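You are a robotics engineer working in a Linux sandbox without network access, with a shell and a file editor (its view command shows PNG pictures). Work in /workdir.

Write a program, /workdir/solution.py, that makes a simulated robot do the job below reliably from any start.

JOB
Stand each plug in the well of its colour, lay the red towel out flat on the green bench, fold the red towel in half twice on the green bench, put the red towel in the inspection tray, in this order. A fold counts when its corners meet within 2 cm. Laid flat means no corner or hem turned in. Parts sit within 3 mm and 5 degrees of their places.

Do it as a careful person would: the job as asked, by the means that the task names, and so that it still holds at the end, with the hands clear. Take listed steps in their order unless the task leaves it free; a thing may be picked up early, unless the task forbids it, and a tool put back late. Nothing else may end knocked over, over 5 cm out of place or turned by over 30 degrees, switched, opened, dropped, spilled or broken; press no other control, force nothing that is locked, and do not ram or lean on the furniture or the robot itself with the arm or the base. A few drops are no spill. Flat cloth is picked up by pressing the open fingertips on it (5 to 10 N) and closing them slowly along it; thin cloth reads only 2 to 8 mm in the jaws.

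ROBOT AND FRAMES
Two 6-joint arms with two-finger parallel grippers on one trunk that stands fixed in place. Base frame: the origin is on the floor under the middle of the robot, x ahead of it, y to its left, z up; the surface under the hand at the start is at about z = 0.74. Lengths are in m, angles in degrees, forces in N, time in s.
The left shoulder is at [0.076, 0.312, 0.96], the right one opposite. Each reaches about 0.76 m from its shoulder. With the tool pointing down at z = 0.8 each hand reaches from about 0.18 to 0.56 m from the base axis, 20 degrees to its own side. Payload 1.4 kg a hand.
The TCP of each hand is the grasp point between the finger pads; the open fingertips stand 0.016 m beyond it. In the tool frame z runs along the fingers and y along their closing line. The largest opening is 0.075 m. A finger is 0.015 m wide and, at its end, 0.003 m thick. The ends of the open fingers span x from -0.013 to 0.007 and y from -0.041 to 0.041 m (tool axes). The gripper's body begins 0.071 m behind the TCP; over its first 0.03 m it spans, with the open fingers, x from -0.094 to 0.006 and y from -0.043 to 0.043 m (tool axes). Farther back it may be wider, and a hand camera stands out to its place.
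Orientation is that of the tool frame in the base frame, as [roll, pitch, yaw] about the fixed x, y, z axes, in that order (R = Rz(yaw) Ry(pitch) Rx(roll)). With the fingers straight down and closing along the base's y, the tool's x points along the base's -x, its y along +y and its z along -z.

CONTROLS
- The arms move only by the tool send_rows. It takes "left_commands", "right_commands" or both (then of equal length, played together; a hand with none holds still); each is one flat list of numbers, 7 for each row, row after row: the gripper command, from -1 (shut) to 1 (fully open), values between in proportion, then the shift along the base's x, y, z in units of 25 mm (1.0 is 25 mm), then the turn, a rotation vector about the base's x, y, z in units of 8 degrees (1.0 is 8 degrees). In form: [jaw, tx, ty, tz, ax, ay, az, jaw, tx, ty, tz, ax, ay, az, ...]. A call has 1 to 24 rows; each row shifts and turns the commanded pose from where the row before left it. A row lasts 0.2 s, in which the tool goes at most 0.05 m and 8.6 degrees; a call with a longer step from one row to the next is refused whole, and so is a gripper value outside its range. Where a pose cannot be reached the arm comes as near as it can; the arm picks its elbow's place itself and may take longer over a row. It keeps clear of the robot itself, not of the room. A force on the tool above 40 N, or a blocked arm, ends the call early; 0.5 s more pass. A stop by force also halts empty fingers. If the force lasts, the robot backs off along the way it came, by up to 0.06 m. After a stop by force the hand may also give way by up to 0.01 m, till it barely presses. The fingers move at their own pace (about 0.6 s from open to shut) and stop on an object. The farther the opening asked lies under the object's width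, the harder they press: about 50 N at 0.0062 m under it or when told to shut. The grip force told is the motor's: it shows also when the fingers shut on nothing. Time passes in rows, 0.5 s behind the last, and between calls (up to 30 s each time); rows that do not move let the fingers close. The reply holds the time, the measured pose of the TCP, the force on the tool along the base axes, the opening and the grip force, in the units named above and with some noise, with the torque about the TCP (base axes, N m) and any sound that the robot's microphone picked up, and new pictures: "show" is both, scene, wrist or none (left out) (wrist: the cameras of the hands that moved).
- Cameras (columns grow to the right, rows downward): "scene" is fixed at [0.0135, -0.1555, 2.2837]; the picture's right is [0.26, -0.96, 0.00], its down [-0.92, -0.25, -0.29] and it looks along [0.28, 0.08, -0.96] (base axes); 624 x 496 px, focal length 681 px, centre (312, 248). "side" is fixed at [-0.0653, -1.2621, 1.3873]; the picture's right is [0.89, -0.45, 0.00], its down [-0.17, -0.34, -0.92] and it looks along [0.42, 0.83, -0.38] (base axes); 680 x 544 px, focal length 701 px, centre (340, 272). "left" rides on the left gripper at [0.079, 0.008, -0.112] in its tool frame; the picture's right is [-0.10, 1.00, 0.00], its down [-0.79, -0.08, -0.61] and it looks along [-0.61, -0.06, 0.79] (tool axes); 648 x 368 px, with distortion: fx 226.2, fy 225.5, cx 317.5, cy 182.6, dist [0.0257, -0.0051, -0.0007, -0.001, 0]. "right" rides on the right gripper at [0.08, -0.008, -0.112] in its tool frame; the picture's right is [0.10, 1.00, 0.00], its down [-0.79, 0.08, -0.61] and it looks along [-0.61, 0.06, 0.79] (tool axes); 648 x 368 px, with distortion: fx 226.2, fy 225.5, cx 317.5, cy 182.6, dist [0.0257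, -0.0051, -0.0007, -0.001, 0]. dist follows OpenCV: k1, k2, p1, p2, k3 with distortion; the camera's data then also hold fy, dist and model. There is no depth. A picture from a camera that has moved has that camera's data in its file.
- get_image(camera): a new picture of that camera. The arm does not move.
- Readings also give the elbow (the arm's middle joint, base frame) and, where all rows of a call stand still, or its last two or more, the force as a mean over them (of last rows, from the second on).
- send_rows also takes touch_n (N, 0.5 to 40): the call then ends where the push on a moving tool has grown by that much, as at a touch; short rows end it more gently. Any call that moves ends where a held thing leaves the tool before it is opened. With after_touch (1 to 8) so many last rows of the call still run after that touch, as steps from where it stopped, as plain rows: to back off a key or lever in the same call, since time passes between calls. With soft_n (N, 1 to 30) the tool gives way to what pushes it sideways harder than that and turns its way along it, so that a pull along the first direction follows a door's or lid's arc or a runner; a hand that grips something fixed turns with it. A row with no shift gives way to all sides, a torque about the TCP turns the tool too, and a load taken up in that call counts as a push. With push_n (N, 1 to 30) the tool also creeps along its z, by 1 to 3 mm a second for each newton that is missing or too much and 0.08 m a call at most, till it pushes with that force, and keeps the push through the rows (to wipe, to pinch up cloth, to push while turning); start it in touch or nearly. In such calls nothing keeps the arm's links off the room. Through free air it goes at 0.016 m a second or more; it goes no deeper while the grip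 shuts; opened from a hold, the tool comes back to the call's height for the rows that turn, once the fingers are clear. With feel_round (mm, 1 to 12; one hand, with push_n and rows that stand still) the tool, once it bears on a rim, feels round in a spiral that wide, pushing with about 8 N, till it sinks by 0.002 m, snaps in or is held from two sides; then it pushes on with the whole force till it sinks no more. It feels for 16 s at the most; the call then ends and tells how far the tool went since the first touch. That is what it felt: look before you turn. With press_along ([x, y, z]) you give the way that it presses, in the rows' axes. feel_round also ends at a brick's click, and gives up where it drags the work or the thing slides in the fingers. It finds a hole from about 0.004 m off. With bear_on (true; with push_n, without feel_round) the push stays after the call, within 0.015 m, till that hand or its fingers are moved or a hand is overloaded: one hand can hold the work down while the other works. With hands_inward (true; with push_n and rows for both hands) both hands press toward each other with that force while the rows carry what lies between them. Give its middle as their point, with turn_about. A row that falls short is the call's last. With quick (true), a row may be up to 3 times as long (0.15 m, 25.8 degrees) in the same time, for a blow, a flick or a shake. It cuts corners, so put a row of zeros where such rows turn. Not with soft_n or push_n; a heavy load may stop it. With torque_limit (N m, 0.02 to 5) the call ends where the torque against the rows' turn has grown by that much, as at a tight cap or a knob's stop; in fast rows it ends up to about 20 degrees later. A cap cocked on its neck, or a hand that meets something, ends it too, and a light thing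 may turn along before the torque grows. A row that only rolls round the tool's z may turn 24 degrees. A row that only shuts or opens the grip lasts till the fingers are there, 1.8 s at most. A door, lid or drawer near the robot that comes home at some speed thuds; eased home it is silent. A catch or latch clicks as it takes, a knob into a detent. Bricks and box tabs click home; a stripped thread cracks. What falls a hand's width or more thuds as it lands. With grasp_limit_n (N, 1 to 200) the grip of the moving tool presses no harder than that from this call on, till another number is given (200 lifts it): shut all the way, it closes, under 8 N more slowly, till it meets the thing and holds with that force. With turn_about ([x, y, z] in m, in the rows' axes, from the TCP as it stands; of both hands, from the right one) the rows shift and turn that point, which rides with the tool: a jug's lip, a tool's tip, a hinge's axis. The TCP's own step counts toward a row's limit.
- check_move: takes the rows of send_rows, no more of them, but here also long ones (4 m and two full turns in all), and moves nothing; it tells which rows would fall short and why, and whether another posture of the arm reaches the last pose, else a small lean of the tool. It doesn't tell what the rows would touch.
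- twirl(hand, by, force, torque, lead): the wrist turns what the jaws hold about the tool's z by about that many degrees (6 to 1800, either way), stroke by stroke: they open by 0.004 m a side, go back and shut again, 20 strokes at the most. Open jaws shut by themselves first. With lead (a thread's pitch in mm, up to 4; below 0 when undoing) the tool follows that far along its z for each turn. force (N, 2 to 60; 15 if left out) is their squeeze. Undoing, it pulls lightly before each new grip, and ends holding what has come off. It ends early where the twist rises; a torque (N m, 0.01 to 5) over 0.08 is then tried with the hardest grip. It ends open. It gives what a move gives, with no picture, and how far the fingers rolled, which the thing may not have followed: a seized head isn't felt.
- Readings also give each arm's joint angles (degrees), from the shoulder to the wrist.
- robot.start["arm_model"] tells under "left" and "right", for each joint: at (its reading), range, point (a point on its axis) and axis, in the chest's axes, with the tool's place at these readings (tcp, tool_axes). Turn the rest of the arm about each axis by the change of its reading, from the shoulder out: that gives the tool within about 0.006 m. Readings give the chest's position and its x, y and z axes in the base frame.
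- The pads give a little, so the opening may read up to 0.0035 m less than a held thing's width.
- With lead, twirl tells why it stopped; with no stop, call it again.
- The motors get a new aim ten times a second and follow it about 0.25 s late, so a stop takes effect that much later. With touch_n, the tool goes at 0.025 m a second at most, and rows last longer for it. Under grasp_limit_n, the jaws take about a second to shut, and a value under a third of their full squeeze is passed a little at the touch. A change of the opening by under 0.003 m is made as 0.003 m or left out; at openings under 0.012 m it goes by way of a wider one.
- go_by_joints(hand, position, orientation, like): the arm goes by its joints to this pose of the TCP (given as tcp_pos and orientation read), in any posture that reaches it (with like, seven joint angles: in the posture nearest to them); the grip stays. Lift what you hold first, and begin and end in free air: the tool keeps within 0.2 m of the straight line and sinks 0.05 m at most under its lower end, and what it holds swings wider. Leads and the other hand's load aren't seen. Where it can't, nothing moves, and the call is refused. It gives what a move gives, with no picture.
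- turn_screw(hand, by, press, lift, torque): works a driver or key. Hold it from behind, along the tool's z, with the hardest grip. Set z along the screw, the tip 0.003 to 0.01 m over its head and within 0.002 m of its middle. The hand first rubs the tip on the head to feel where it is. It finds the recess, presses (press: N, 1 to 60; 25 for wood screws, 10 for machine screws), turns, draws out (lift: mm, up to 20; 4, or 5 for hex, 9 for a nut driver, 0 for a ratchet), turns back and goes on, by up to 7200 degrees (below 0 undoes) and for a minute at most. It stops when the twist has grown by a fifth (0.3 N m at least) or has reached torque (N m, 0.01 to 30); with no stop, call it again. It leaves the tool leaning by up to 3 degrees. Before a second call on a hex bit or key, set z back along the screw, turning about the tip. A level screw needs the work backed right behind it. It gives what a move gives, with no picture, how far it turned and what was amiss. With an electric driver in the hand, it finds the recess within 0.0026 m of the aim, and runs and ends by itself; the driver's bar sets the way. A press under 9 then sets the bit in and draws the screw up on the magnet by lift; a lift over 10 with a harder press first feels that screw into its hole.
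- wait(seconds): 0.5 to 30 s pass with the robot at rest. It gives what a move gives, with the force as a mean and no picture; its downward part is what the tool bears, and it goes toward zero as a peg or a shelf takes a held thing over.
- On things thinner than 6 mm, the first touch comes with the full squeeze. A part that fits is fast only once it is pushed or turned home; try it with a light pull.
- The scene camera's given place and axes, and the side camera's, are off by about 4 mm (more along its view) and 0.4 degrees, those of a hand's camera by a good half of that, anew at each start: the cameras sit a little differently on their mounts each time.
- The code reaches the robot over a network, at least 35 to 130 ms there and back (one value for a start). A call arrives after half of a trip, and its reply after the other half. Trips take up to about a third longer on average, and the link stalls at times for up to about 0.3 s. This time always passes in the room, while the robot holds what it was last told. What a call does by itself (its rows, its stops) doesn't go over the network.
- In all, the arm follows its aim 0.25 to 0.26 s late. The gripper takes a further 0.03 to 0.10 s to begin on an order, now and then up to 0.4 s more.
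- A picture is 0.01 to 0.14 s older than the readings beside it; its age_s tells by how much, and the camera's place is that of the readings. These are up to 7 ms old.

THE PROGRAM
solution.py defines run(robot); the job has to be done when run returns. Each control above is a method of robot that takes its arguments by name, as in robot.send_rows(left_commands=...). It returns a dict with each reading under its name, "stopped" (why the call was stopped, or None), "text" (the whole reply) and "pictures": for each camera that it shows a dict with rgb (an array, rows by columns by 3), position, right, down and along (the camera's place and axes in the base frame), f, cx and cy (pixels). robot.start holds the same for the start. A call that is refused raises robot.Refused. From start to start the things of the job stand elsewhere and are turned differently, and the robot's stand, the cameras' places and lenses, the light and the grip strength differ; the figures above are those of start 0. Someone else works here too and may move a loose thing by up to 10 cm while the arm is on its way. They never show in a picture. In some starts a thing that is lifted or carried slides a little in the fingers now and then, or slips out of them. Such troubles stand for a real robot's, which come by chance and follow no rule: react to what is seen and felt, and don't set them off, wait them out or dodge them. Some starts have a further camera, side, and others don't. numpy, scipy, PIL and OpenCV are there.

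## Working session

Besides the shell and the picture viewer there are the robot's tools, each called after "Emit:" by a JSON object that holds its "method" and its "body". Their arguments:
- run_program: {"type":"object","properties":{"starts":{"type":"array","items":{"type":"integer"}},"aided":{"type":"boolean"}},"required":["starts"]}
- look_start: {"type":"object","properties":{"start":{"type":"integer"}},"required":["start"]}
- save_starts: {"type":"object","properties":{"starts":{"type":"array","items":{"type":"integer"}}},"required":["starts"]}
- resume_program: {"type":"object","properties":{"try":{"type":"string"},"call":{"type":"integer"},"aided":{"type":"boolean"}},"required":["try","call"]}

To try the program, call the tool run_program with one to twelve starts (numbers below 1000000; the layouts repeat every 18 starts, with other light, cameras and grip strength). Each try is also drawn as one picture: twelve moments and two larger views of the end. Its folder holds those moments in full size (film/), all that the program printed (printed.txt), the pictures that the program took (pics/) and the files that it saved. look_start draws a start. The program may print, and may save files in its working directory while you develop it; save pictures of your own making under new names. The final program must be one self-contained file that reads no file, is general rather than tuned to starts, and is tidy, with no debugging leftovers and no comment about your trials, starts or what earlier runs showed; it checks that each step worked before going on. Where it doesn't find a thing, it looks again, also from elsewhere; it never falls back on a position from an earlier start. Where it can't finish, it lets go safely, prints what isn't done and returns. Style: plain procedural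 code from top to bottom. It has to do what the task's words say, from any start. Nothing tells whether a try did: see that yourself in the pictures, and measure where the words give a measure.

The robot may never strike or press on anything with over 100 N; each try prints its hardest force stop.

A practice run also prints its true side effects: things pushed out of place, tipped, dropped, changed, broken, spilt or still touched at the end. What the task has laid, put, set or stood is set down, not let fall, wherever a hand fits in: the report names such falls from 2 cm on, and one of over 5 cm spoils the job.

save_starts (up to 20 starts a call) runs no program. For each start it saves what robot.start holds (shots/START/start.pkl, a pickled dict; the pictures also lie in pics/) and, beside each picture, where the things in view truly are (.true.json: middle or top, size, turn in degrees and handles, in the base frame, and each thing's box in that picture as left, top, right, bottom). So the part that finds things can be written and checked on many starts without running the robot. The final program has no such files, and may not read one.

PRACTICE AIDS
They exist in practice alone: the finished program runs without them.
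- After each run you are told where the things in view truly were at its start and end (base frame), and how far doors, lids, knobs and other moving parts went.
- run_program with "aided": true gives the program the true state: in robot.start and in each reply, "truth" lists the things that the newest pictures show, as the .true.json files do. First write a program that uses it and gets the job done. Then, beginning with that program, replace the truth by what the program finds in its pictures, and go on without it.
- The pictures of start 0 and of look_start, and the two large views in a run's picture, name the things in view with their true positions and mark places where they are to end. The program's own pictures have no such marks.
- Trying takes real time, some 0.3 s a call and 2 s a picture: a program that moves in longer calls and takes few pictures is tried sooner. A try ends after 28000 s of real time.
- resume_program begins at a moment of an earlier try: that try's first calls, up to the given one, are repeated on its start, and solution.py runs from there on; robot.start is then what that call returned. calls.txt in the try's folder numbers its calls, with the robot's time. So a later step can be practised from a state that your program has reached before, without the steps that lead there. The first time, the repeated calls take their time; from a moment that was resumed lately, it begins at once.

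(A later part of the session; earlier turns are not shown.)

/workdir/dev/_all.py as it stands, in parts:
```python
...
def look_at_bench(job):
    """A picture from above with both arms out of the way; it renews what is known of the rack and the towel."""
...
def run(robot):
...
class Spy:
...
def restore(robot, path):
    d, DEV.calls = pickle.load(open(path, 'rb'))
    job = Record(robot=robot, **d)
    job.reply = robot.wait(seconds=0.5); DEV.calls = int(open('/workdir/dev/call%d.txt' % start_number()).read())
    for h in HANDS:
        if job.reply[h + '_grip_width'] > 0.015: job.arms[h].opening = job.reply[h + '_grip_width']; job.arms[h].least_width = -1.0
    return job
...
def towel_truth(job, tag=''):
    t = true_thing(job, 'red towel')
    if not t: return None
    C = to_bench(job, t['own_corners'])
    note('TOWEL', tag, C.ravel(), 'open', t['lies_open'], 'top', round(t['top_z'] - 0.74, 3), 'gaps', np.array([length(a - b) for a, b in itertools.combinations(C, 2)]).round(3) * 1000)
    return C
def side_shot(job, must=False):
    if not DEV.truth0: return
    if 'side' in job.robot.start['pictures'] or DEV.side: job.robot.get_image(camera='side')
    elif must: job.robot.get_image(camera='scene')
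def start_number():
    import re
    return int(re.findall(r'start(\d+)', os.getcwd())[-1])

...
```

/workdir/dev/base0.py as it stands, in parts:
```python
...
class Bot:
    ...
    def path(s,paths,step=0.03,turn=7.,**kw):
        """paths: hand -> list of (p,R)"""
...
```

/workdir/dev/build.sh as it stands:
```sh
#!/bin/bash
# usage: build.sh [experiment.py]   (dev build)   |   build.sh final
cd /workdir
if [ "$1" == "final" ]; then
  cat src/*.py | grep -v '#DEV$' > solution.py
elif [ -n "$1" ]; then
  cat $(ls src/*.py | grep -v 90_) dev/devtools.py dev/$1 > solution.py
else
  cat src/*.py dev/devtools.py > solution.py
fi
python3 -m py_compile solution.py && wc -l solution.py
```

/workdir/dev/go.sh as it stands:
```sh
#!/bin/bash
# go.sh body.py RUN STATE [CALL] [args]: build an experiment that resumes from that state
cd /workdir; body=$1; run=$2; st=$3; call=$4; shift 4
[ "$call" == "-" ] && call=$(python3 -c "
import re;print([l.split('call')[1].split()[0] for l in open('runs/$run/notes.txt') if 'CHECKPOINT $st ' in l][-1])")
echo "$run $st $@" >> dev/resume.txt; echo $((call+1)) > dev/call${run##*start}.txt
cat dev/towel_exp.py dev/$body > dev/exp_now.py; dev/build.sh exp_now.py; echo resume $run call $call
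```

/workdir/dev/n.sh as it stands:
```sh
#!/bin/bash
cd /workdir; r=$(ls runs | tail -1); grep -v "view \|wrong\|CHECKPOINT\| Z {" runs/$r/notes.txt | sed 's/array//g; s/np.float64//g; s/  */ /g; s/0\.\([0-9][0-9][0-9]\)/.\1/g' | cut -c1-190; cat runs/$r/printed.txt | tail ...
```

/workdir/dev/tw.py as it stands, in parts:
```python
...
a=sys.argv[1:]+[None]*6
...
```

```bash
cd /workdir; grep -v "view \|wrong\|CHECKPOINT" runs/076_start41/notes.txt | sed 's/array//g; s/np.float64//g; s/  */ /g; s/0\.\([0-9][0-9][0-9]\)/.\1/g' | cut -c1-220; ls runs/076_start41/pics | tr '\n' ' '; cat dev/tw.py dev/wc.py
```

```text
[232] Z {'opening': 0.04, 'depth': .026, 'squeeze': 200, 'dip': 0.05, 'creep': 0.5, 'least': .0015, 'most': 0.02, 'tilt': 30, 'low': .022, 'ahead': 0.0, 'wide': .045, 'top': 0.11, 'tray': True, 'go': 0.0, 'rows': 2, 'cx'
[233] TOWEL look [ .016 .098 .001 .014 .093 .001 -0.34 .085 .001 -.335 .083 .001] open 0.51 top 0.01 gaps [ 5. 356. 351. 354. 349. 5.]
[246] slide 2.4609 {'left': (.0016683569148707375), 'right': (.0018726496093180028)}
[248] slid left [-.196 .303 .019] F [3.8, 0.8, 6.9] w .0698 0.0 
[248] slid right [-.206 .071 .018] F [-4.0, -1.4, 4.6] w .0698 0.2 
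[253] TOWEL look [-0.11 .356 .001 -.106 .353 .001 -.125 .006 .001 -.123 0.01 .001] open 0.5 top 0.01 gaps [ 5. 350. 346. 348. 343. 4.]
[254] SHAPE 1 .489 [173.722 176.429 344.611 348.312] 9.7251
[254] PLAN .1103 [(([-.194, .353, 0. ]), -2, 3)] [ 0.41 -.069 -.909] [-.206 .039 0. ]
[262] pinched left [-.199 .336 .017] F [-0.4, 2.7, 10.5] w .0025 56.8 [-.199 .336 .001]
[264] TOWEL pinch [-.136 .365 .002 -.134 .361 .007 -.123 .008 .001 -.121 .013 .001] open 0.48 top .024 gaps [ 7. 357. 352. 353. 348. 5.]
[264] at left [-.199 .337 .017] F [-0.4, 2.7, 10.5] w .0025 56.8 [-.199 .336 .001]
[266] TOWEL top [-0.14 .239 .089 -.152 .238 .096 -.123 .008 .001 -.121 .013 .001] open 0.33 top .132 gaps [ 14. 248. 243. 251. 246. 5.]
[271] TOWEL laid [-.172 .086 .045 -.184 .076 .044 -.124 -.001 .001 -.121 .004 .001] open 0.26 top .051 gaps [ 16. 109. 106. 107. 105. 6.]
[271] at left [-.213 0.04 .036] F [-2.8, 2.7, 0.3] w .0025 57.5 [-.207 .039 .022]
[274] TOWEL opened [-.138 .011 .019 -.128 -.005 .028 -.123 -.001 .001 -.121 .003 .001] open 0.26 top 0.03 gaps [21. 26. 26. 28. 29. 4.]
[274] at left [-.212 .038 .036] F [-0.2, 0.3, 1.1] w .0446 0.1 [-.206 .036 .022]
[277] TOWEL risen [-.135 .009 .012 -.126 -.011 0.01 -.123 -.002 .001 -.121 .003 .001] open 0.27 top 0.03 gaps [22. 20. 19. 13. 17. 5.]
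[277] at left [-.212 .037 .103] F [0.2, -0.9, -1.4] w .0446 0.1 [-.206 .036 .088]
[280] TOWEL look [-.135 .009 .012 -.126 -.011 0.01 -.123 -.002 .001 -.121 .003 .001] open 0.27 top 0.03 gaps [22. 20. 19. 13. 17. 5.]
[281] SHAPE 2 .254 [169.895 175.603 179.776 185.572] 9.2759
[282] TOWEL look [-.135 .009 .012 -.126 -.011 0.01 -.123 -.002 .001 -.121 .003 .001] open 0.27 top 0.03 gaps [22. 20. 19. 13. 17. 5.]
[283] SHAPE 2 .254 [171.332 175.523 179.698 184.846] 8.7317
[292] pinched right [-.212 .041 .019] F [-0.1, -2.8, 10.1] w .0059 9.0 [-.212 .042 .003]
[294] carried right [-.105 -.255 .088] F [1.6, -1.3, -0.6] w .0034 57.2 [-.101 -.247 .075] -3.2325
[295] TOWEL carried [-.043 -.273 .097 -.063 -.288 .069 -.057 -.275 .065 -0.06 -0.26 .059] open 0.2 top .105 gaps [38. 35. 44. 15. 30. 16.]
[296] carried right [-.111 -.355 .035] F [0.2, -0.2, 0.8] w .0034 56.9 [-.105 -.349 .022] -22.6357
[297] TOWEL carried [-.051 -.369 .058 -.067 -.386 .026 -0.06 -.373 .021 -.055 -.362 .017] open 0.23 top .064 gaps [40. 38. 42. 16. 28. 13.]
[302] TOWEL look [-.037 -.391 .019 -.041 -.406 .006 -.049 -.388 .005 -.043 -.376 .005] open 0.25 top .035 gaps [20. 19. 21. 20. 30. 13.]
[303] IN TRAY True [1.906 -8.839 0. ]
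[303] SHAPE 2 .246 [153.77 174.901 185.418 193.125] 16.5113
[303] RESULT True
275_side.json 275_side.png 277_scene.json 277_scene.png 278_side.json 278_side.png 281_left.json 281_left.png 284_right.json 284_right.png 298_scene.json 298_scene.png 299_side.json 299_side.png 302_left.json 302_left.png 308_left.json 308_left.png 309_side.json 309_side.png 311_side.json 311_side.png 315_left.json 315_left.png 316_side.json 316_side.png 318_left.json 318_left.png 319_side.json 319_side.png 322_left.json 322_left.png 323_side.json 323_side.png 326_scene.json 326_scene.png 327_side.json 327_side.png 328_scene.json 328_scene.png 329_side.json 329_side.png 332_right.json 332_right.png 341_side.json 341_side.png 343_side.json 343_side.png 349_scene.json 349_scene.png 350_side.json 350_side.png # tw.py RUN [cams] [cols] [size] [first] [last]: crops round the red towel
import cv2,glob,sys,numpy as np,os
a=sys.argv[1:]+[None]*6
r=a[0] if '_' in a[0] else sorted(os.listdir('/workdir/runs'))[-int(a[0])]; pat=a[1] or 'side,scene,left,right'; cols=int(a[2] or 6); S=int(a[3] or 250)
fs=sorted((f for p in pat.split(',') for f in glob.glob(f'/workdir/runs/{r}/pics/*{p}.png') if '/000_' not in f),key=lambda f:int(os.path.basename(f).split('_')[0]))
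fs=fs[int(a[4] or 0):int(a[5]) if a[5] else None]; ims=[]
for f in fs:
    i=cv2.imread(f); g=i.astype(np.float32); red=(g[...,2]-g[...,1]-np.abs(g[...,1]-g[...,0]))/(g.sum(2)+30)>0.13
    n,l,st,_=cv2.connectedComponentsWithStats(cv2.morphologyEx(red.astype(np.uint8),cv2.MORPH_CLOSE,np.ones((9,9))))
    if n>1:
        x,y,w,h,_=st[1+np.argmax(st[1:,4])]; s=max(w,h,150)*1.25; c=(x+w/2,y+h/2)
    else: s=max(i.shape[:2]); c=(i.shape[1]/2,i.shape[0]/2)
    k=S/s; o=cv2.warpAffine(cv2.GaussianBlur(i,(0,0),max(0.01,0.35/k if k<1 else 0.01)),np.array([[k,0,S/2-k*c[0]],[0,k,S/2-k*c[1]]]),(S,S),flags=cv2.INTER_CUBIC)
    cv2.putText(o,os.path.basename(f)[:-4],(2,12),0,0.45,(255,0,255),1); ims.append(o)
cols=min(cols,len(ims)); out=np.zeros((-(-len(ims)//cols)*S,cols*S,3),np.uint8)
for k,i in enumerate(ims): out[k//cols*S:(k//cols+1)*S,k%cols*S:(k%cols+1)*S]=i
cv2.imwrite('/workdir/dev/a.png',out); print(len(ims))
# wc.py cols RUN... : tight crops of the right wrist views round the fingertips
import sys,glob,pickle,cv2,numpy as np
sys.path.insert(0,'/workdir/dev')
from lib import *
cols=int(sys.argv[1]); ims=[]
for a in sys.argv[2:]:
    a=a.split(':'); cam=a[1] if len(a)>1 else 'right'
    for f in sorted(glob.glob('/workdir/runs/%s*/v/*_%s.pkl'%(a[0],cam)))[int(a[2]) if len(a)>2 else 0:]:
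        v=load_view(f); p,ax=v.tool; c=project(v,p+TIP*ax[:,2])
        i=cv2.getRectSubPix(v.raw,(150,110),(float(c[0]),float(c[1])+5)); i=cv2.resize(i,None,fx=2.6,fy=2.6,interpolation=cv2.INTER_CUBIC)
        i=np.clip(255*(i/255.)**0.8,0,255).astype(np.uint8); cv2.putText(i,'%s %d'%(a[0],v.calls),(2,14),0,0.5,(255,255,255),1); ims.append(i)
sheet(ims,min(cols,len(ims)))
```

```bash
cd /workdir; cat src/40_motion* src/62_plug_moves* | head -330
```

```text
# ---------------------------------------------------------------- moving

def finger_corners(opening, side):
    """Corners of a hull round one finger, in the tool frame."""
    levels = ((TIP, -0.010, 0.003), (-0.064, -0.094, 0.027))
    return np.array([[x, side * (opening / 2 + y), z] for z, back, thick in levels
                     for x in (back, 0.006) for y in (0.0, thick)])


def arm_balls(job, hand, q, opening=FULL_OPEN):
    """Middles and radii of balls that cover the hand and the arm, in the bench frame."""
    place, axes, (shoulder, elbow, wrist, cuff) = chain(hand, q)
    half = opening / 2
    tool = np.array([[-0.002, side * (half + 0.002), 0.008, 0.009] for side in (-1, 1)]
                    + [[-0.018, side * (half + 0.006), -0.022, 0.022] for side in (-1, 1)]
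                    + [[x, side * (half + 0.010), -0.056, 0.020] for side in (-1, 1) for x in (-0.008, -0.044, -0.078)]
                    + [[-0.044, 0, -0.085, 0.056], [-0.044, 0, -0.140, 0.036], [0.030, 0, -0.125, 0.020],
                       [0.085, 0, -0.117, 0.028]])
    motor = cuff + 0.055 * unit(np.cross(cuff - wrist, np.cross(EZ, direction(q[0]))))
    links = [motor, cuff, (cuff + wrist) / 2, *np.linspace(wrist, elbow, 6), *np.linspace(elbow, shoulder, 5)[1:]]
    middles = np.vstack([place + tool[:, :3] @ axes.T, links])
    return (middles - job.origin) @ job.frame, np.r_[tool[:, 3], 0.04, 0.045, 0.06, [0.045] * 5, 0.06, [0.045] * 4]


def arm_mask(job, view, hand):
    """The pixels of a view that an arm may cover."""
    mask = np.zeros(view.light.shape, np.uint8)
    for middle, radius in zip(*arm_balls(job, hand, read_joints(job, hand), job.reply[hand + "_grip_width"])):
        depth = (middle - view.place) @ view.axes[:, 2]
        if depth > 0.4 * length(middle - view.place):
            size = view.focal[0] * (1.15 * radius + 0.015) * length(middle - view.place) / depth ** 2
            cv2.circle(mask, tuple(np.round(project(view, middle)).astype(int).tolist()), int(size), 1, -1)
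    return mask > 0


def stand_mask(job, view):
    """The pixels of a view that the slab under the arms covers."""
    return shape_mask(view, (np.array(list(itertools.product(*np.transpose(SLAB)))) - job.origin) @ job.frame)


def box_distance(points, low, high):
    return length(np.maximum(np.maximum(low - points, points - high), 0))


def leaflet_distance(job, points):
    if job.leaflet is None:
        return np.ones(np.shape(points)[:-1])
    local = (points - job.leaflet.foot) @ job.leaflet.axes
    return box_distance(local, [0, -job.leaflet.half, -0.2], [0.3, job.leaflet.half, 0.315])


def fixed_distance(job, points):
    """Distance of points from the robot's own stand, from the leaflet and from the row of plugs once it is complete."""
    in_base = points @ job.frame.T + job.origin
    distances = [box_distance(in_base, *SLAB), box_distance(in_base, *POST), leaflet_distance(job, points)]
    if len(job.seated) == len(COLOURS):
        distances.append(box_distance((points - in_rack(job.rack, WELLS_MIDDLE)) @ rotation(EZ * job.rack[2]), *PLUG_ROW))
    return np.min(distances, 0)


def arm_gap(balls, others):
    return (length(balls[0][:, None] - others[0]) - balls[1][:, None] - others[1]).min()


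def room(job, hand, q, opening=FULL_OPEN, other=None):
    """Least gap between this arm and the stand, the leaflet and the other arm."""
    middles, radii = arm_balls(job, hand, q, opening)
    gap = (fixed_distance(job, middles) - radii)[:-2].min()
    return gap if other is None else min(gap, arm_gap((middles, radii), other))


def other_hand(hand):
    return HANDS[1 - HANDS.index(hand)]


def is_holding(job, hand):
    return job.arms[hand].least_width > 0


def other_balls(job, hand):
    return arm_balls(job, other_hand(hand), read_joints(job, other_hand(hand)))


def send(job, rows, **options):
    """Play rows (by hand) in calls of 24 at most, until one is stopped."""
    count = len(next(iter(rows.values())))
    show = options.pop("show", None)
    for first in range(0, count, 24):
        commands = {hand + "_commands": np.ravel(steps[first:first + 24]).tolist() for hand, steps in rows.items()}
        last = {"show": show} if show and first + 24 >= count else {}
        job.reply = job.robot.send_rows(**commands, **options, **last)
        for hand in HANDS:
            if job.reply[hand + "_grip_width"] < job.arms[hand].least_width:
                job.arms[hand].least_width = -1.0
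                raise Slipped("it slipped out of the %s hand" % hand)
        if job.reply["stopped"]:
            return False
    return True


def jaw(job, hand):
    return float(np.clip(2 * job.arms[hand].opening / FULL_OPEN - 1, -1, 1))


def follow(job, paths, speed=0.15, rest=0, **options):
    """Lead hands through poses of the motors (base frame) in straight lines, in step with each other."""
    rows = {hand: [] for hand in paths}
    here = {hand: read_pose(job.reply, hand) for hand in paths}
    for goals in zip(*paths.values()):
        goals = dict(zip(paths, goals))
        steps = {hand: np.r_[(goals[hand][0] - here[hand][0]) / 0.025,
                             np.degrees(rotation_vector(goals[hand][1] @ here[hand][1].T)) / 8] for hand in paths}
        count = max(1, *(int(np.ceil(max(length(step[:3]) / (8 * speed), length(step[3:]) / min(1.0, 8 * speed))))
                         for step in steps.values()))
        for hand in paths:
            rows[hand] += [[jaw(job, hand), *steps[hand] / count]] * count
        here = goals
    for hand in paths:
        rows[hand] += [[jaw(job, hand), 0, 0, 0, 0, 0, 0]] * rest
    return send(job, rows, **options)


def move(job, paths, **options):
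    """Lead hands through true poses (bench frame) in straight lines."""
    return follow(job, {hand: [chain(hand, motor_joints(job, hand, np.asarray(place, float), axes))[:2]
                               for place, axes in path] for hand, path in paths.items()}, **options)


def shift(job, hand, by, **options):
    place, axes = read_pose(job.reply, hand)
    return follow(job, {hand: [(place + job.frame @ by, axes)]}, **options)


def set_jaws(job, hands, opening, rows=1, **options):
    """Open or shut the jaws of one hand or of several, over so many rows."""
    steps = {}
    for hand in [hands] if isinstance(hands, str) else hands:
        before = 2 * job.reply[hand + "_grip_width"] / FULL_OPEN - 1
        job.arms[hand].opening, job.arms[hand].least_width = opening, -1.0
        steps[hand] = [[value, 0, 0, 0, 0, 0, 0] for value in np.linspace(min(before, 1), jaw(job, hand), rows + 1)[1:]]
    return send(job, steps, **options)


def joint_path(job, hand, goal, height):
    """Joint angles from here to the goal with the fingertips at least so high, clear of everything; or None."""
    here, other = read_joints(job, hand), other_balls(job, hand)
    opening = job.reply[hand + "_grip_width"]

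    def raised(q, by):
        place, axes, _ = chain(hand, q)
        return joints_for(hand, place + by * EZ, axes)

    def tip_height(q):
        return chain(hand, q)[0][2] - TIP - job.origin[2]

    wanted = min(0.015, room(job, hand, here, opening, other) - 0.003, room(job, hand, goal, opening, other) - 0.003)
    lowest = min(height, tip_height(here), tip_height(goal)) - 0.01
    folded = lambda q: np.r_[q[0], FOLDED[1:5], q[5]]
    for stops in ([], [raised((here + goal) / 2, 0.05)], [raised(here, 0.06), raised(goal, 0.06)],
                  [raised(here, 0.14), raised(goal, 0.14)], [folded((here + goal) / 2)], [folded(here), folded(goal)]):
        stops = [here, *stops, goal]
        path = []
        for a, b in zip(stops, stops[1:]):
            turn = np.degrees(max(np.abs(b - a).max(), length(rotation_vector(chain(hand, b)[1] @ chain(hand, a)[1].T))))
            path += list(np.linspace(a, b, 2 + int(max(turn / 7.5, length(chain(hand, b)[0] - chain(hand, a)[0]) / 0.036)))[1:])
        if all(slack(q) > min(0, slack(here)) and tip_height(q) > lowest and room(job, hand, q, opening, other) > wanted
               for q in path):
            return path
    return None


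def swing(job, hand, goal, height=0.10, beside=False, **options):
    """Go through free air to these joint angles. The other arm makes way, unless this one is to work beside it."""
    path = joint_path(job, hand, goal, height)
    tight = path is None or min(arm_gap(arm_balls(job, hand, q), other_balls(job, hand)) for q in path) < 0.05
    if tight and not beside and not is_holding(job, other_hand(hand)):
        park(job, other_hand(hand), away=True)
        path = joint_path(job, hand, goal, height)
    if path is None:
        raise Trouble("the %s arm has no clear way" % hand)
    return follow(job, {hand: [chain(hand, q)[:2] for q in path]}, **{"speed": 0.22, **options})


def travel(job, hand, place, axes, height=0.10, beside=False, **options):
    """Go to a pose by way of free air: up, across and down."""
    here, held = pose(job, hand)
    if here[2] - TIP < height - 0.01:
        move(job, {hand: [(at_height(here, height + TIP), held)]})
    if place[2] - TIP >= height - 0.01:
        return swing(job, hand, motor_joints(job, hand, place, axes), height, beside, **options)
    swing(job, hand, motor_joints(job, hand, at_height(place, height + TIP), axes), height, beside)
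    return move(job, {hand: [(place, axes)]}, **options)


FOLDED = np.radians([0, -28, 118, 82, 0, 0])


def covered_share(job, hand, q, points):
    """The share of these points that the arm would hide from the scene camera."""
    middles, radii = arm_balls(job, hand, q)
    sights = unit(points - job.scene.place)
    off = length(np.cross(sights[:, None], middles - job.scene.place))
    return np.mean(np.any(off < 1.15 * radii + 0.02, 1))


def park(job, hand, keep_in_view=None, away=False):
    """Fold the arm out of the way of the other one, or out of the scene camera's sight of some points."""
    here = read_joints(job, hand)
    if keep_in_view is not None and covered_share(job, hand, here, keep_in_view) == 0:
        return
    outward = 1 if hand == "left" else -1
    choices = [np.r_[np.radians(turn) * outward, FOLDED[1:]] for turn in ([75] if away else range(-60, 136, 15))]
    cost = lambda q: abs(q[0] - here[0]) + (0 if away else 300 * covered_share(job, hand, q, keep_in_view))
    place, axes = pose(job, hand)
    if place[2] < 0.10:
        move(job, {hand: [(at_height(place, 0.11), axes)]})
    for q in sorted(choices, key=cost):
        if np.abs(q - here).max() < 0.05:
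            return
        path = joint_path(job, hand, q, 0.10)
        if path is not None:
            follow(job, {hand: [chain(hand, step)[:2] for step in path]}, speed=0.22)
            return


# ---------------------------------------------------------------- finding the plugs

def loose_colours(job):
    return [colour for colour in COLOURS if colour not in job.seated]


def lost_colours(job):
    return [colour for colour in COLOURS if colour not in job.plugs]


def look_at_bench(job):
    """A picture from above with both arms out of the way; it renews what is known of the rack and the towel."""
    points = map_points()[::20, ::20].reshape(-1, 3)
    for hand in 2 * HANDS:
        park(job, hand, points[np.all(np.abs(points[:, :2]) < BENCH_HALF, 1)])
    view = scene_view(job)
    rack = find_rack(view)
    if rack is not None and max(length(well_place(rack, c) - well_place(job.rack, c)) for c in COLOURS) > 0.003:
        job.rack = rack
        for colour in job.seated:
            job.plugs[colour].foot = well_place(rack, colour) + WELL_FLOOR * EZ
    red = blobs(grown(shrunk(top_view(view, view.red, 0.015) > 0.5, 2), 2))
    job.towel_map = red[0] if red else np.zeros(map_points().shape[:2], bool)
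    return view


def viewpoints(job, target):
    """Poses from which a hand's camera sees a place from above, each from another side than those before."""
    options, sights = [], []
    for hand, turn, lean, back in itertools.product(HANDS, range(-135, 136, 45), (10, 30, 50), (0.14, 0.22)):
        out = heading(target - arm_base(job, hand))
        for toward in (out, out + np.radians(turn)):
            axes = tool_axes(out + np.radians(turn), np.radians(lean), toward)
            place = at_height(target, 0.04) - back * axes[:, 2]
            q = motor_joints(job, hand, place, axes)
            if slack(q) > 4 and room(job, hand, q) > 0.02:
                sight = unit(target - place - axes @ job.arms[hand].mount_place)
                options.append(Record(hand=hand, place=place, axes=axes, q=q, sight=sight, cost=3 * back + 1.5 * sight[2]))
    while options:
        apart = lambda option: min([length(option.sight - sight) for sight in sights] + [0.7])
        best = min(options, key=lambda option: option.cost - 3 * apart(option)
                   + 0.1 * np.abs(option.q - read_joints(job, option.hand)).max())
        sights.append(best.sight)
        options = [option for option in options if apart(option) > 0.25]
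        yield best


def note_plug(job, colour, fit):
    """Keep where a plug was found, and whether that is in its well."""
    if fit.up[2] > np.cos(np.radians(14)):
        fit.foot, fit.up = handle_middle(fit) - GRIP_HEIGHT * EZ, EZ
        ground = float(tray_height(job, fit.foot))
        fit.foot[2] = min([ground] + [WELL_FLOOR] * (ground == RACK_TOP), key=lambda floor: abs(floor - fit.foot[2]))
        if length(fit.foot - well_place(job.rack, colour) - WELL_FLOOR * EZ) < 0.005:
            job.seated.add(colour)
    job.plugs[colour] = fit


def inspect(job, target, count=3):
    """Look at a place from several sides for the plugs that are lost."""
    views = []
    for point in itertools.islice(viewpoints(job, target), count):
        if not lost_colours(job):
            break
        travel(job, point.hand, point.place, point.axes, rest=1)
        views.append(hand_view(job, point.hand))
        for colour in lost_colours(job):
            fits = filter(None, (plug_in_two(job, (earlier, views[-1]), colour, target) for earlier in views[:-1]))
            fit = max(fits, key=lambda fit: fit.score, default=None)
            check_plug(job, colour, fit)  #DEV
            if fit and fit.score > 0.52 and all(length(handle_middle(fit) - handle_middle(other)) > 0.012
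                                                for other in job.plugs.values()):
                note_plug(job, colour, fit)


def search_plugs(job, everywhere):
    """Look for the lost plugs where the scene camera shows their colours and round the towel; then, if so told, all over."""
    view = look_at_bench(job)
    leads = [fit.foot for lying in (False, True) for fit in plugs_in(job, view, lost_colours(job), lying).values()]
    if job.towel_map.any():
        leads.append(at_height(map_place(np.argwhere(job.towel_map).mean(0)), 0.0))
    if everywhere:
        leads += [at_height(job.rack, 0.0)] + [np.array([x, y, 0.0]) for x in (-0.25, 0.0) for y in (0.32, 0.0, -0.32)]
    for i, lead in enumerate(leads):
        if all(length(lead - earlier) > 0.05 for earlier in leads[:i]):
            inspect(job, lead)


# ---------------------------------------------------------------- standing the plugs in their wells

def drift(job, hand, view):
    """How far the tool, as its camera finds it, is from where the arm's model has it."""
    return view.tool[0] - pose(job, hand)[0]


def settle(job, hand, place, axes):
    """Take out the last millimetres that friction leaves."""
    for _ in range(3):
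        if length(pose(job, hand)[0] - place) < 0.0008:
            break
        move(job, {hand: [(place, axes)]}, rest=1)
```

```bash
cd /workdir; python3 dev/tw.py 076_start41 side,scene,left 5 330 5 20
```

```text
15
```

View /workdir/dev/a.png

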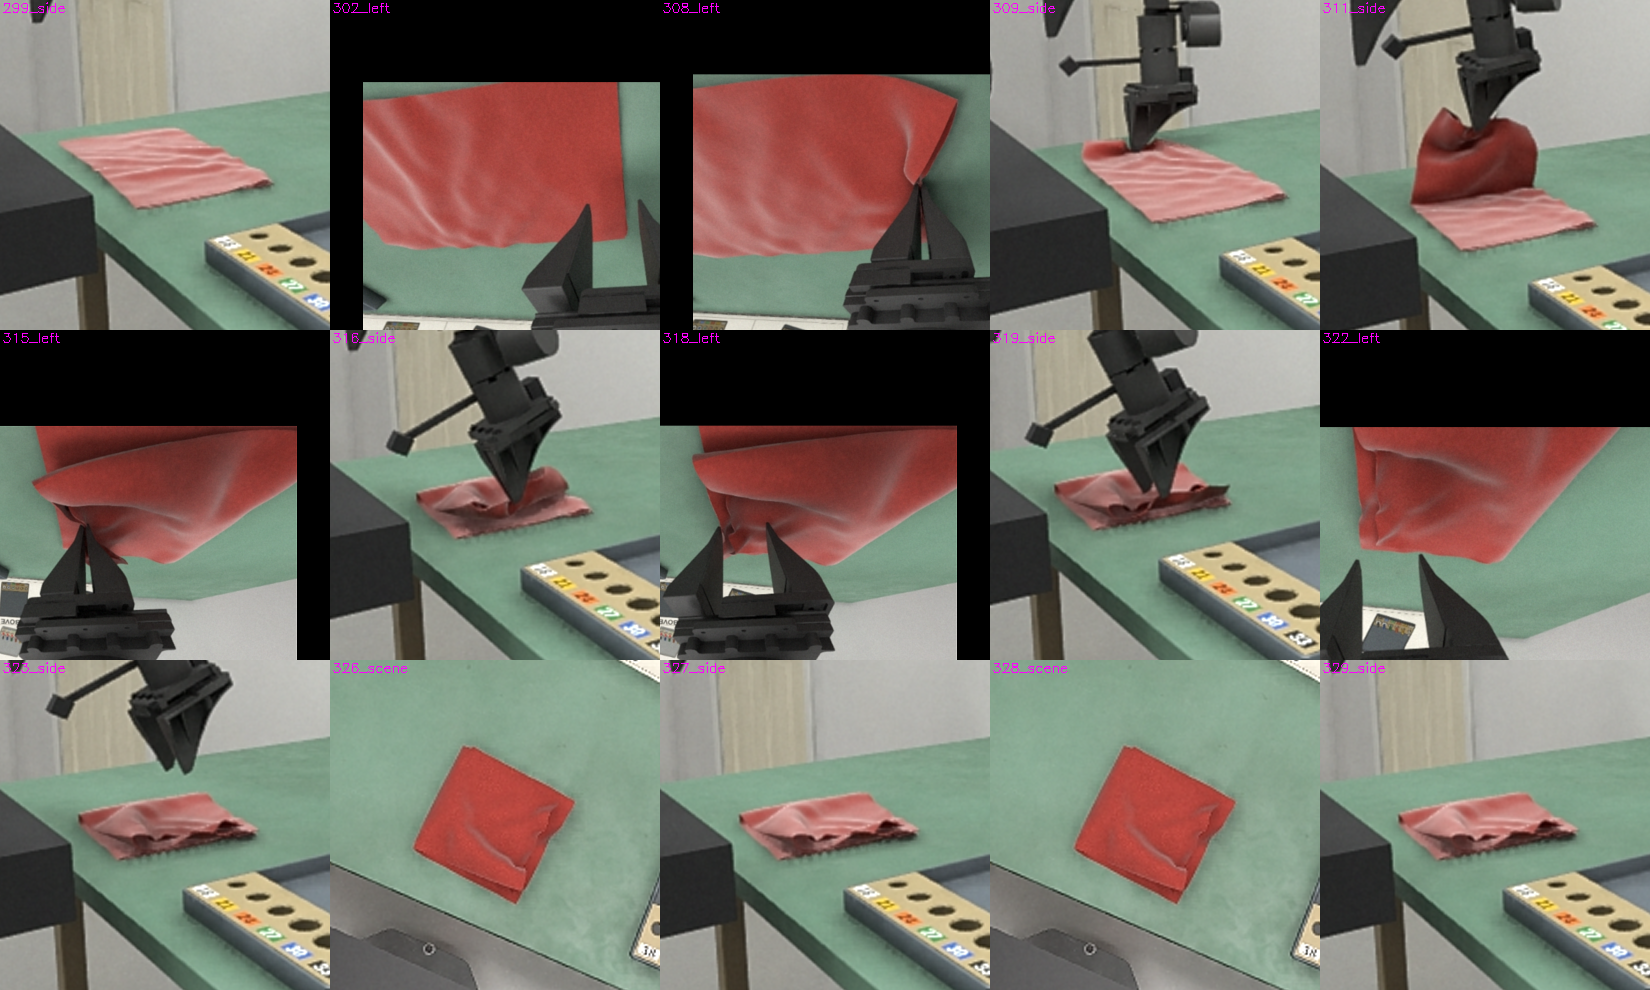

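```bash
cd /workdir; tail -4 dev/resume.txt; grep -v "view \|wrong" runs/078_start41/notes.txt | sed 's/array//g; s/np.float64//g; s/  */ /g; s/0\.\([0-9][0-9][0-9]\)/.\1/g' | cut -c1-200 | head -24; cat dev/towel_exp.py; wc -l runs/078_start41/calls.txt; sed -n '225,260p' runs/078_start41/calls.txt | cut -c1-100
```

```text
073_start41 f2 Z.yaw=45;Z.tilt=10;Z.lean=45
073_start41 f2 Z.cx=-0.2;Z.cy=0.19;Z.tray=True
073_start41 f2 Z.cx=-0.21;Z.cy=0.07;Z.hand='right';Z.tilt=45;Z.tray=True
073_start41 f1 Z.cx=-0.21;Z.cy=0.07;Z.hand='right';Z.tilt=45;Z.tray=True
[213] Z {'opening': 0.04, 'depth': .026, 'squeeze': 200, 'dip': 0.05, 'creep': 0.5, 'least': .0015, 'most': 0.02, 'tilt': 45, 'low': .022, 'ahead': 0.0, 'wide': .045, 'top': 0.11, 'tray': True, 'go': 
[214] TOWEL look [-.118 0.35 .001 -.113 .348 .002 -.115 -.003 .001 -.113 .002 .001] open 0.5 top 0.01 gaps [ 5. 353. 348. 351. 346. 5.]
[228] slide 0.0 {'left': (.0018897726419253719), 'right': (.00223717398162028)}
[229] slid left [-.213 .192 .018] F [-2.6, 3.4, 4.3] w .0698 0.1 
[229] slid right [-.213 -.046 .019] F [2.6, 2.8, 8.1] w .0694 0.2 
[234] TOWEL look [-.126 .248 .001 -.122 .246 .002 -0.13 -.107 .001 -.128 -.102 .001] open 0.51 top 0.01 gaps [ 5. 355. 350. 353. 348. 5.]
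[235] SHAPE 1 0.5 [174.295 175.715 353.332 355.07 ] 7.4237
[235] CHECKPOINT h call 235 clock 419.7
[235] PLAN .8119 [(([-0.21 , .244, 0. ]), -2, 12)] [ .167 .643 -.747] [-.216 -.078 0. ]
[246] pinched right [-.208 .233 .018] F [-1.8, -0.2, 9.7] w .0022 57.1 [-.204 .232 .002]
[248] TOWEL pinch [-.148 .262 .003 -.144 .258 .004 -0.13 -.096 .001 -.129 -.091 .001] open 0.48 top .023 gaps [ 6. 358. 354. 354. 349. 5.]
[248] at right [-.208 .233 .018] F [-1.8, -0.2, 9.7] w .0022 57.1 [-.204 .232 .002]
[250] TOWEL top [-0.2 .055 .064 -.193 .039 .044 -0.13 -.096 .001 -.129 -.091 .001] open 0.32 top .108 gaps [ 27. 178. 174. 155. 151. 5.]
[255] TOWEL laid [-.171 -.075 .004 -.173 -.028 .005 -.129 -.098 .001 -.127 -.094 .001] open 0.25 top 0.04 gaps [47. 48. 48. 83. 81. 4.]
[255] at right [-.219 -.088 .033] F [-1.2, -0.4, 0.5] w .0019 56.8 [-.216 -.077 .021]
[258] TOWEL opened [-0.17 -.075 .004 -.172 -.026 .005 -.129 -.098 .001 -.127 -.094 .001] open 0.25 top .038 gaps [49. 47. 47. 84. 82. 4.]
[258] at right [-.218 -.088 .033] F [-1.6, 0.4, 0.9] w .045 0.0 [-.216 -.078 .021]
[261] TOWEL risen [-0.17 -.075 .004 -.172 -.026 .005 -.129 -.098 .001 -.127 -.094 .001] open 0.25 top .038 gaps [49. 47. 47. 84. 82. 4.]
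[261] at right [-.219 -.087 .102] F [0.3, -0.2, -1.6] w .045 0.1 [-.217 -.077 0.09 ]
[263] TOWEL look [-0.17 -.075 .004 -.172 -.026 .005 -.129 -.098 .001 -.127 -.094 .001] open 0.25 top .038 gaps [49. 47. 47. 84. 82. 4.]
[264] SHAPE 2 .247 [173.931 174.133 175.872 176.354] 7.5048
[264] CHECKPOINT q call 264 clock 459.0
[265] TOWEL look [-0.17 -.075 .004 -.172 -.026 .005 -.129 -.098 .001 -.127 -.094 .001] open 0.25 top .038 gaps [49. 47. 47. 84. 82. 4.]
[266] CHECKPOINT f4 call 266 clock 459.0
def look(job,tag,wrist=False):
    view=look_at_bench(job); C=towel_truth(job,tag); side_shot(job); view.mask=job.towel_map
    if wrist:
        mid=at_height(map_place(np.argwhere(job.towel_map).mean(0)),0.0)
        h=min(HANDS,key=lambda h:length(arm_base(job,h)-mid)); out=heading(mid-arm_base(job,h))
        P=eased(job,h,*upright(job,h,mid+0.2*EZ-0.03*direction(out),out))
        if P: travel(job,h,*P,rest=1); hand_view(job,h)
    job.towel_map=job.towel_map&False
    return C,view
def resume(robot):
    spec=[l.split() for l in open('/workdir/dev/resume.txt') if l.split() and l.split()[0].endswith('start%d'%start_number())][-1]
    return restore(Spy(robot),'/workdir/runs/%s/state_%s.pkl'%(spec[0],spec[1])),spec[2:]
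284 runs/078_start41/calls.txt
225 402.1 s send_rows
226 403.0 s send_rows
227 404.4 s send_rows
228 405.7 s send_rows
229 408.9 s send_rows
230 411.1 s send_rows
231 413.3 s send_rows
232 416.1 s send_rows
233 419.7 s send_rows
234 419.7 s get_image
235 419.9 s get_image
236 425.6 s send_rows
237 427.0 s send_rows
238 428.1 s send_rows
239 428.2 s get_image
240 429.7 s send_rows
241 430.6 s send_rows
242 431.6 s send_rows
243 432.5 s send_rows
244 434.0 s send_rows
245 435.3 s send_rows
246 437.3 s send_rows
247 437.3 s get_image
248 437.4 s get_image
249 441.4 s send_rows
250 441.5 s get_image
251 445.4 s send_rows
252 446.4 s send_rows
253 447.4 s send_rows
254 447.4 s get_image
255 447.6 s get_image
256 453.6 s send_rows
257 453.6 s get_image
258 453.8 s get_image
259 455.7 s send_rows
260 455.8 s get_image
```

```bash
cd /workdir; cat > dev/towel_exp.py <<'E'
def look(job,tag,wrist=False):
    view=look_at_bench(job); C=towel_truth(job,tag); side_shot(job); view.mask=job.towel_map
    job.towel_map=job.towel_map&False
    return C,view
def resume(robot):
    lines=[l for l in open('/workdir/dev/resume.txt') if l.split()]
    queue=[l for l in open('/workdir/dev/queue.txt').read().split('\n') if l.strip()]
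    spec=[l.split() for l in lines if l.split()[0].endswith('start%d'%start_number())][-1]
    k=int(os.path.basename(os.getcwd()).split('_')[0])-int(open('/workdir/dev/queue_first.txt').read())
    return restore(Spy(robot),'/workdir/runs/%s/state_%s.pkl'%(spec[0],spec[1])),spec[2:]+([queue[k]] if 0<=k<len(queue) else [])
E
cat > dev/q.sh <<'E'
#!/bin/bash
# q.sh arg1 arg2 ... : extra args for the next runs, one each
cd /workdir; printf '%s\n' "$@" > dev/queue.txt; r=$(ls runs | tail -1 | cut -c1-3); echo $((10#$r+1)) > dev/queue_first.txt
E
cat > dev/nn.sh <<'E'
#!/bin/bash
# nn.sh N pattern: lines of the last N runs
cd /workdir; for r in $(ls runs | tail -$1); do echo "== $r $(sed -n "$(( 10#${r:0:3} - $(cat dev/queue_first.txt) + 1 ))p" dev/queue.txt 2>/dev/null)"; grep -E "$2" runs/$r/notes.txt | sed 's/array//g; s/np.float64//g; s/  */ /g; s/0\.\([0-9][0-9][0-9]\)/.\1/g' | cut -c1-170; tail -3 runs/$r/printed.txt; done
E
chmod +x dev/q.sh dev/nn.sh; dev/go.sh t16_body.py 078_start41 h 235 "Z.hand='right';Z.tilt=0"; dev/q.sh "Z.off=0" "Z.off=0.025" "Z.off=0.025;Z.tilt=-20"
```

```text
2595 solution.py
resume 078_start41 call 235
```

Emit:
{"method": "resume_program", "body": {"try": "078_start41", "call": 235, "aided": true}}

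```text
start 41: the program ran to its end; ended at 453 s after 30 calls; force stops 0; side effects: kt white on the floor; kt yellow on the floor; kt orange on the floor; kt green on the floor; kt blue on the floor; kt black on the floor; picture: runs/079_start41/film.png
truly, at the start (base frame, m): white setting plug middle [0.359, 0.187, 0.768], turned -33.0 degrees; yellow setting plug middle [0.316, 0.2, 0.768], turned -112.0 degrees; orange setting plug middle [0.542, 0.149, 0.768], turned 27.0 degrees; green setting plug middle [0.463, 0.13, 0.768], turned -95.0 degrees; blue setting plug middle [0.477, 0.247, 0.768], turned -91.0 degrees; black setting plug middle [0.356, 0.131, 0.768], turned -125.0 degrees; red towel middle [0.462, -0.087, 0.76], its own corners [[0.484, -0.096, 0.741], [0.523, -0.2, 0.755], [0.392, -0.033, 0.741], [0.467, 0.024, 0.741]], 21% lying open; green bench top [0.598, -0.18, 0.74], turned -90.0 degrees; inspection tray top [0.497, -0.47, 0.744], turned -90.0 degrees; inspection tray middle [0.458, -0.47, 0.752], turned -90.0 degrees
truly, at the end (base frame, m): yellow setting plug middle [0.302, 0.302, 0.01], turned 57.0 degrees; red towel middle [0.378, -0.196, 0.747], its own corners [[0.441, -0.224, 0.744], [0.428, -0.229, 0.743], [0.467, -0.281, 0.741], [0.469, -0.277, 0.741]], 25% lying open; green bench top [0.598, -0.18, 0.74], turned -90.0 degrees; inspection tray top [0.497, -0.47, 0.744], turned -90.0 degrees; inspection tray middle [0.458, -0.47, 0.752], turned -90.0 degrees
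```

Emit:
{"method": "resume_program", "body": {"try": "078_start41", "call": 235, "aided": true}}

```text
start 41: the program ran to its end; ended at 456 s after 33 calls; force stops 0; side effects: kt white on the floor; kt yellow on the floor; kt orange on the floor; kt green on the floor; kt blue on the floor; kt black on the floor; picture: runs/080_start41/film.png
truly, at the start (base frame, m): white setting plug middle [0.359, 0.187, 0.768], turned -33.0 degrees; yellow setting plug middle [0.316, 0.2, 0.768], turned -112.0 degrees; orange setting plug middle [0.542, 0.149, 0.768], turned 27.0 degrees; green setting plug middle [0.463, 0.13, 0.768], turned -95.0 degrees; blue setting plug middle [0.477, 0.247, 0.768], turned -91.0 degrees; black setting plug middle [0.356, 0.131, 0.768], turned -125.0 degrees; red towel middle [0.462, -0.087, 0.76], its own corners [[0.484, -0.096, 0.741], [0.523, -0.2, 0.755], [0.392, -0.033, 0.741], [0.467, 0.024, 0.741]], 21% lying open; green bench top [0.598, -0.18, 0.74], turned -90.0 degrees; inspection tray top [0.497, -0.47, 0.744], turned -90.0 degrees; inspection tray middle [0.458, -0.47, 0.752], turned -90.0 degrees
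truly, at the end (base frame, m): yellow setting plug middle [0.302, 0.302, 0.01], turned 57.0 degrees; red towel middle [0.388, -0.191, 0.747], its own corners [[0.415, -0.236, 0.788], [0.434, -0.238, 0.744], [0.471, -0.273, 0.741], [0.472, -0.268, 0.741]], 24% lying open; green bench top [0.598, -0.18, 0.74], turned -90.0 degrees; inspection tray top [0.497, -0.47, 0.744], turned -90.0 degrees; inspection tray middle [0.458, -0.47, 0.752], turned -90.0 degrees
```

Emit:
{"method": "resume_program", "body": {"try": "078_start41", "call": 235, "aided": true}}

```text
start 41: the program ran to its end; ended at 456 s after 33 calls; force stops 0; side effects: kt white on the floor; kt yellow on the floor; kt orange on the floor; kt green on the floor; kt blue on the floor; kt black on the floor; picture: runs/081_start41/film.png
truly, at the start (base frame, m): white setting plug middle [0.359, 0.187, 0.768], turned -33.0 degrees; yellow setting plug middle [0.316, 0.2, 0.768], turned -112.0 degrees; orange setting plug middle [0.542, 0.149, 0.768], turned 27.0 degrees; green setting plug middle [0.463, 0.13, 0.768], turned -95.0 degrees; blue setting plug middle [0.477, 0.247, 0.768], turned -91.0 degrees; black setting plug middle [0.356, 0.131, 0.768], turned -125.0 degrees; red towel middle [0.462, -0.087, 0.76], its own corners [[0.484, -0.096, 0.741], [0.523, -0.2, 0.755], [0.392, -0.033, 0.741], [0.467, 0.024, 0.741]], 21% lying open; green bench top [0.598, -0.18, 0.74], turned -90.0 degrees; inspection tray top [0.497, -0.47, 0.744], turned -90.0 degrees; inspection tray middle [0.458, -0.47, 0.752], turned -90.0 degrees
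truly, at the end (base frame, m): yellow setting plug middle [0.302, 0.302, 0.01], turned 57.0 degrees; red towel middle [0.395, -0.204, 0.746], its own corners [[0.452, -0.239, 0.762], [0.461, -0.319, 0.746], [0.468, -0.287, 0.741], [0.47, -0.282, 0.741]], 26% lying open; green bench top [0.598, -0.18, 0.74], turned -90.0 degrees; inspection tray top [0.497, -0.47, 0.744], turned -90.0 degrees; inspection tray middle [0.458, -0.47, 0.752], turned -90.0 degrees
```

```bash
cd /workdir; dev/nn.sh 3 "PLAN|TOWEL (pinch|top|laid|opened|risen)|pinched|SHAPE 2"
```

```text
== 079_start41 Z.off=0
[238] PLAN .8119 [(([-0.21 , .244, 0. ]), -2, 12)] [ .206 -.055 -.977] [-.216 -.078 0. ]
[246] pinched right [-.207 .232 .018] F [0.8, 3.4, 8.8] w .0022 57.1 [-.204 .232 .003]
[248] TOWEL pinch [-0.15 .254 .013 -.152 .251 .012 -0.13 -.097 .001 -.129 -.092 .001] open 0.48 top .023 gaps [ 4. 352. 347. 349. 344. 5.]
[250] TOWEL top [-.181 .046 .052 -.181 .045 .048 -0.13 -.097 .001 -.129 -.092 .001] open 0.33 top .103 gaps [ 4. 160. 156. 158. 154. 5.]
[256] TOWEL laid [-.158 -.046 .005 -.171 -0.05 .003 -.131 -.101 .001 -.129 -.097 .001] open 0.24 top 0.04 gaps [14. 61. 59. 65. 63. 4.]
[259] TOWEL opened [-.158 -.046 .004 -0.17 -0.05 .003 -.131 -.101 .001 -.129 -.097 .001] open 0.24 top .036 gaps [13. 61. 59. 64. 62. 4.]
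[262] TOWEL risen [-.157 -.044 .004 -0.17 -.049 .003 -.131 -.101 .001 -.129 -.097 .001] open 0.25 top .036 gaps [14. 63. 60. 65. 63. 4.]
[265] SHAPE 2 .242 [161.637 176.298 178.855 179.018] 9.8329
== 080_start41 Z.off=0.025
[238] PLAN 1.9917 [(([-.185, .244, 0. ]), -2, 22)] [ .373 -.058 -.926] [-.191 -.079 0. ]
[249] pinched right [-.181 .235 .018] F [0.0, 3.1, 9.0] w .0028 57.6 [-.175 .235 .004]
[251] TOWEL pinch [-.147 .262 .008 -.136 .248 .001 -.128 -.091 .001 -.127 -.087 .001] open 0.49 top .026 gaps [ 19. 354. 350. 339. 335. 4.]
[253] TOWEL top [-.188 .125 .109 -.169 .107 .082 -.128 -.091 .001 -.127 -.087 .001] open 0.31 top .113 gaps [ 38. 249. 246. 218. 214. 4.]
[259] TOWEL laid [-.193 -.051 .047 -.172 -.059 .012 -.128 -.092 .001 -.127 -.088 .001] open 0.24 top .047 gaps [42. 90. 89. 56. 55. 4.]
[262] TOWEL opened [-.172 -.033 .023 -.164 -.057 .004 -.127 -.093 .001 -.126 -.088 .001] open 0.24 top .036 gaps [32. 78. 75. 52. 49. 5.]
[265] TOWEL risen [-.183 -.056 .048 -.164 -.058 .004 -.127 -.093 .001 -.126 -.088 .001] open 0.24 top .048 gaps [48. 82. 81. 51. 49. 5.]
[268] SHAPE 2 .231 [162.243 162.871 175.299 178.499] 7.4973
== 081_start41 Z.off=0.025;Z.tilt=-20
[238] PLAN 1.9917 [(([-.185, .244, 0. ]), -2, 22)] [ .368 -.372 -.852] [-.191 -.079 0. ]
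[249] pinched right [-.183 .234 .018] F [0.9, 3.6, 10.3] w .0025 57.2 [-.177 .233 .003]
[251] TOWEL pinch [-.148 .252 .009 -.138 .249 .029 -.128 -.093 .001 -.127 -.089 .001] open 0.48 top .038 gaps [ 23. 346. 342. 343. 339. 4.]
[253] TOWEL top [-.165 .104 .091 -.156 .112 .115 -.128 -.093 .001 -.127 -.089 .001] open 0.33 top .125 gaps [ 27. 220. 216. 236. 233. 4.]
[259] TOWEL laid [-.159 -.064 .018 -.153 -.055 .038 -0.13 -.107 .001 -.128 -.102 .001] open 0.24 top .049 gaps [23. 55. 52. 68. 65. 5.]
[262] TOWEL opened [-.146 -.056 .017 -.136 -.118 .033 -0.13 -.107 .001 -.128 -.102 .001] open 0.25 top .041 gaps [65. 56. 52. 34. 37. 5.]
[265] TOWEL risen [-.146 -.059 .022 -.137 -.139 .006 -0.13 -.107 .001 -.128 -.102 .001] open 0.26 top .037 gaps [82. 55. 51. 33. 38. 5.]
[268] SHAPE 2 .242 [123.047 161.55 191.001 216.254] 19.9009
```

```bash
cd /workdir; cat > dev/multi.py <<'E'
# multi.py N cams size first last : rows of crops for the last N runs
import sys,subprocess,cv2,numpy as np,os
n=int(sys.argv[1]); rows=[]
for r in sorted(os.listdir('/workdir/runs'))[-n:]:
    subprocess.run(['python3','/workdir/dev/tw.py',r,sys.argv[2],'20',*sys.argv[3:]],stdout=subprocess.DEVNULL); rows.append(cv2.imread('/workdir/dev/a.png'))
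w=max(r.shape[1] for r in rows); cv2.imwrite('/workdir/dev/a.png',np.vstack([np.pad(r,((0,0),(0,w-r.shape[1]),(0,0))) for r in rows]))
E
python3 dev/multi.py 3 side 300 1 7
```

```text
(no output)
```

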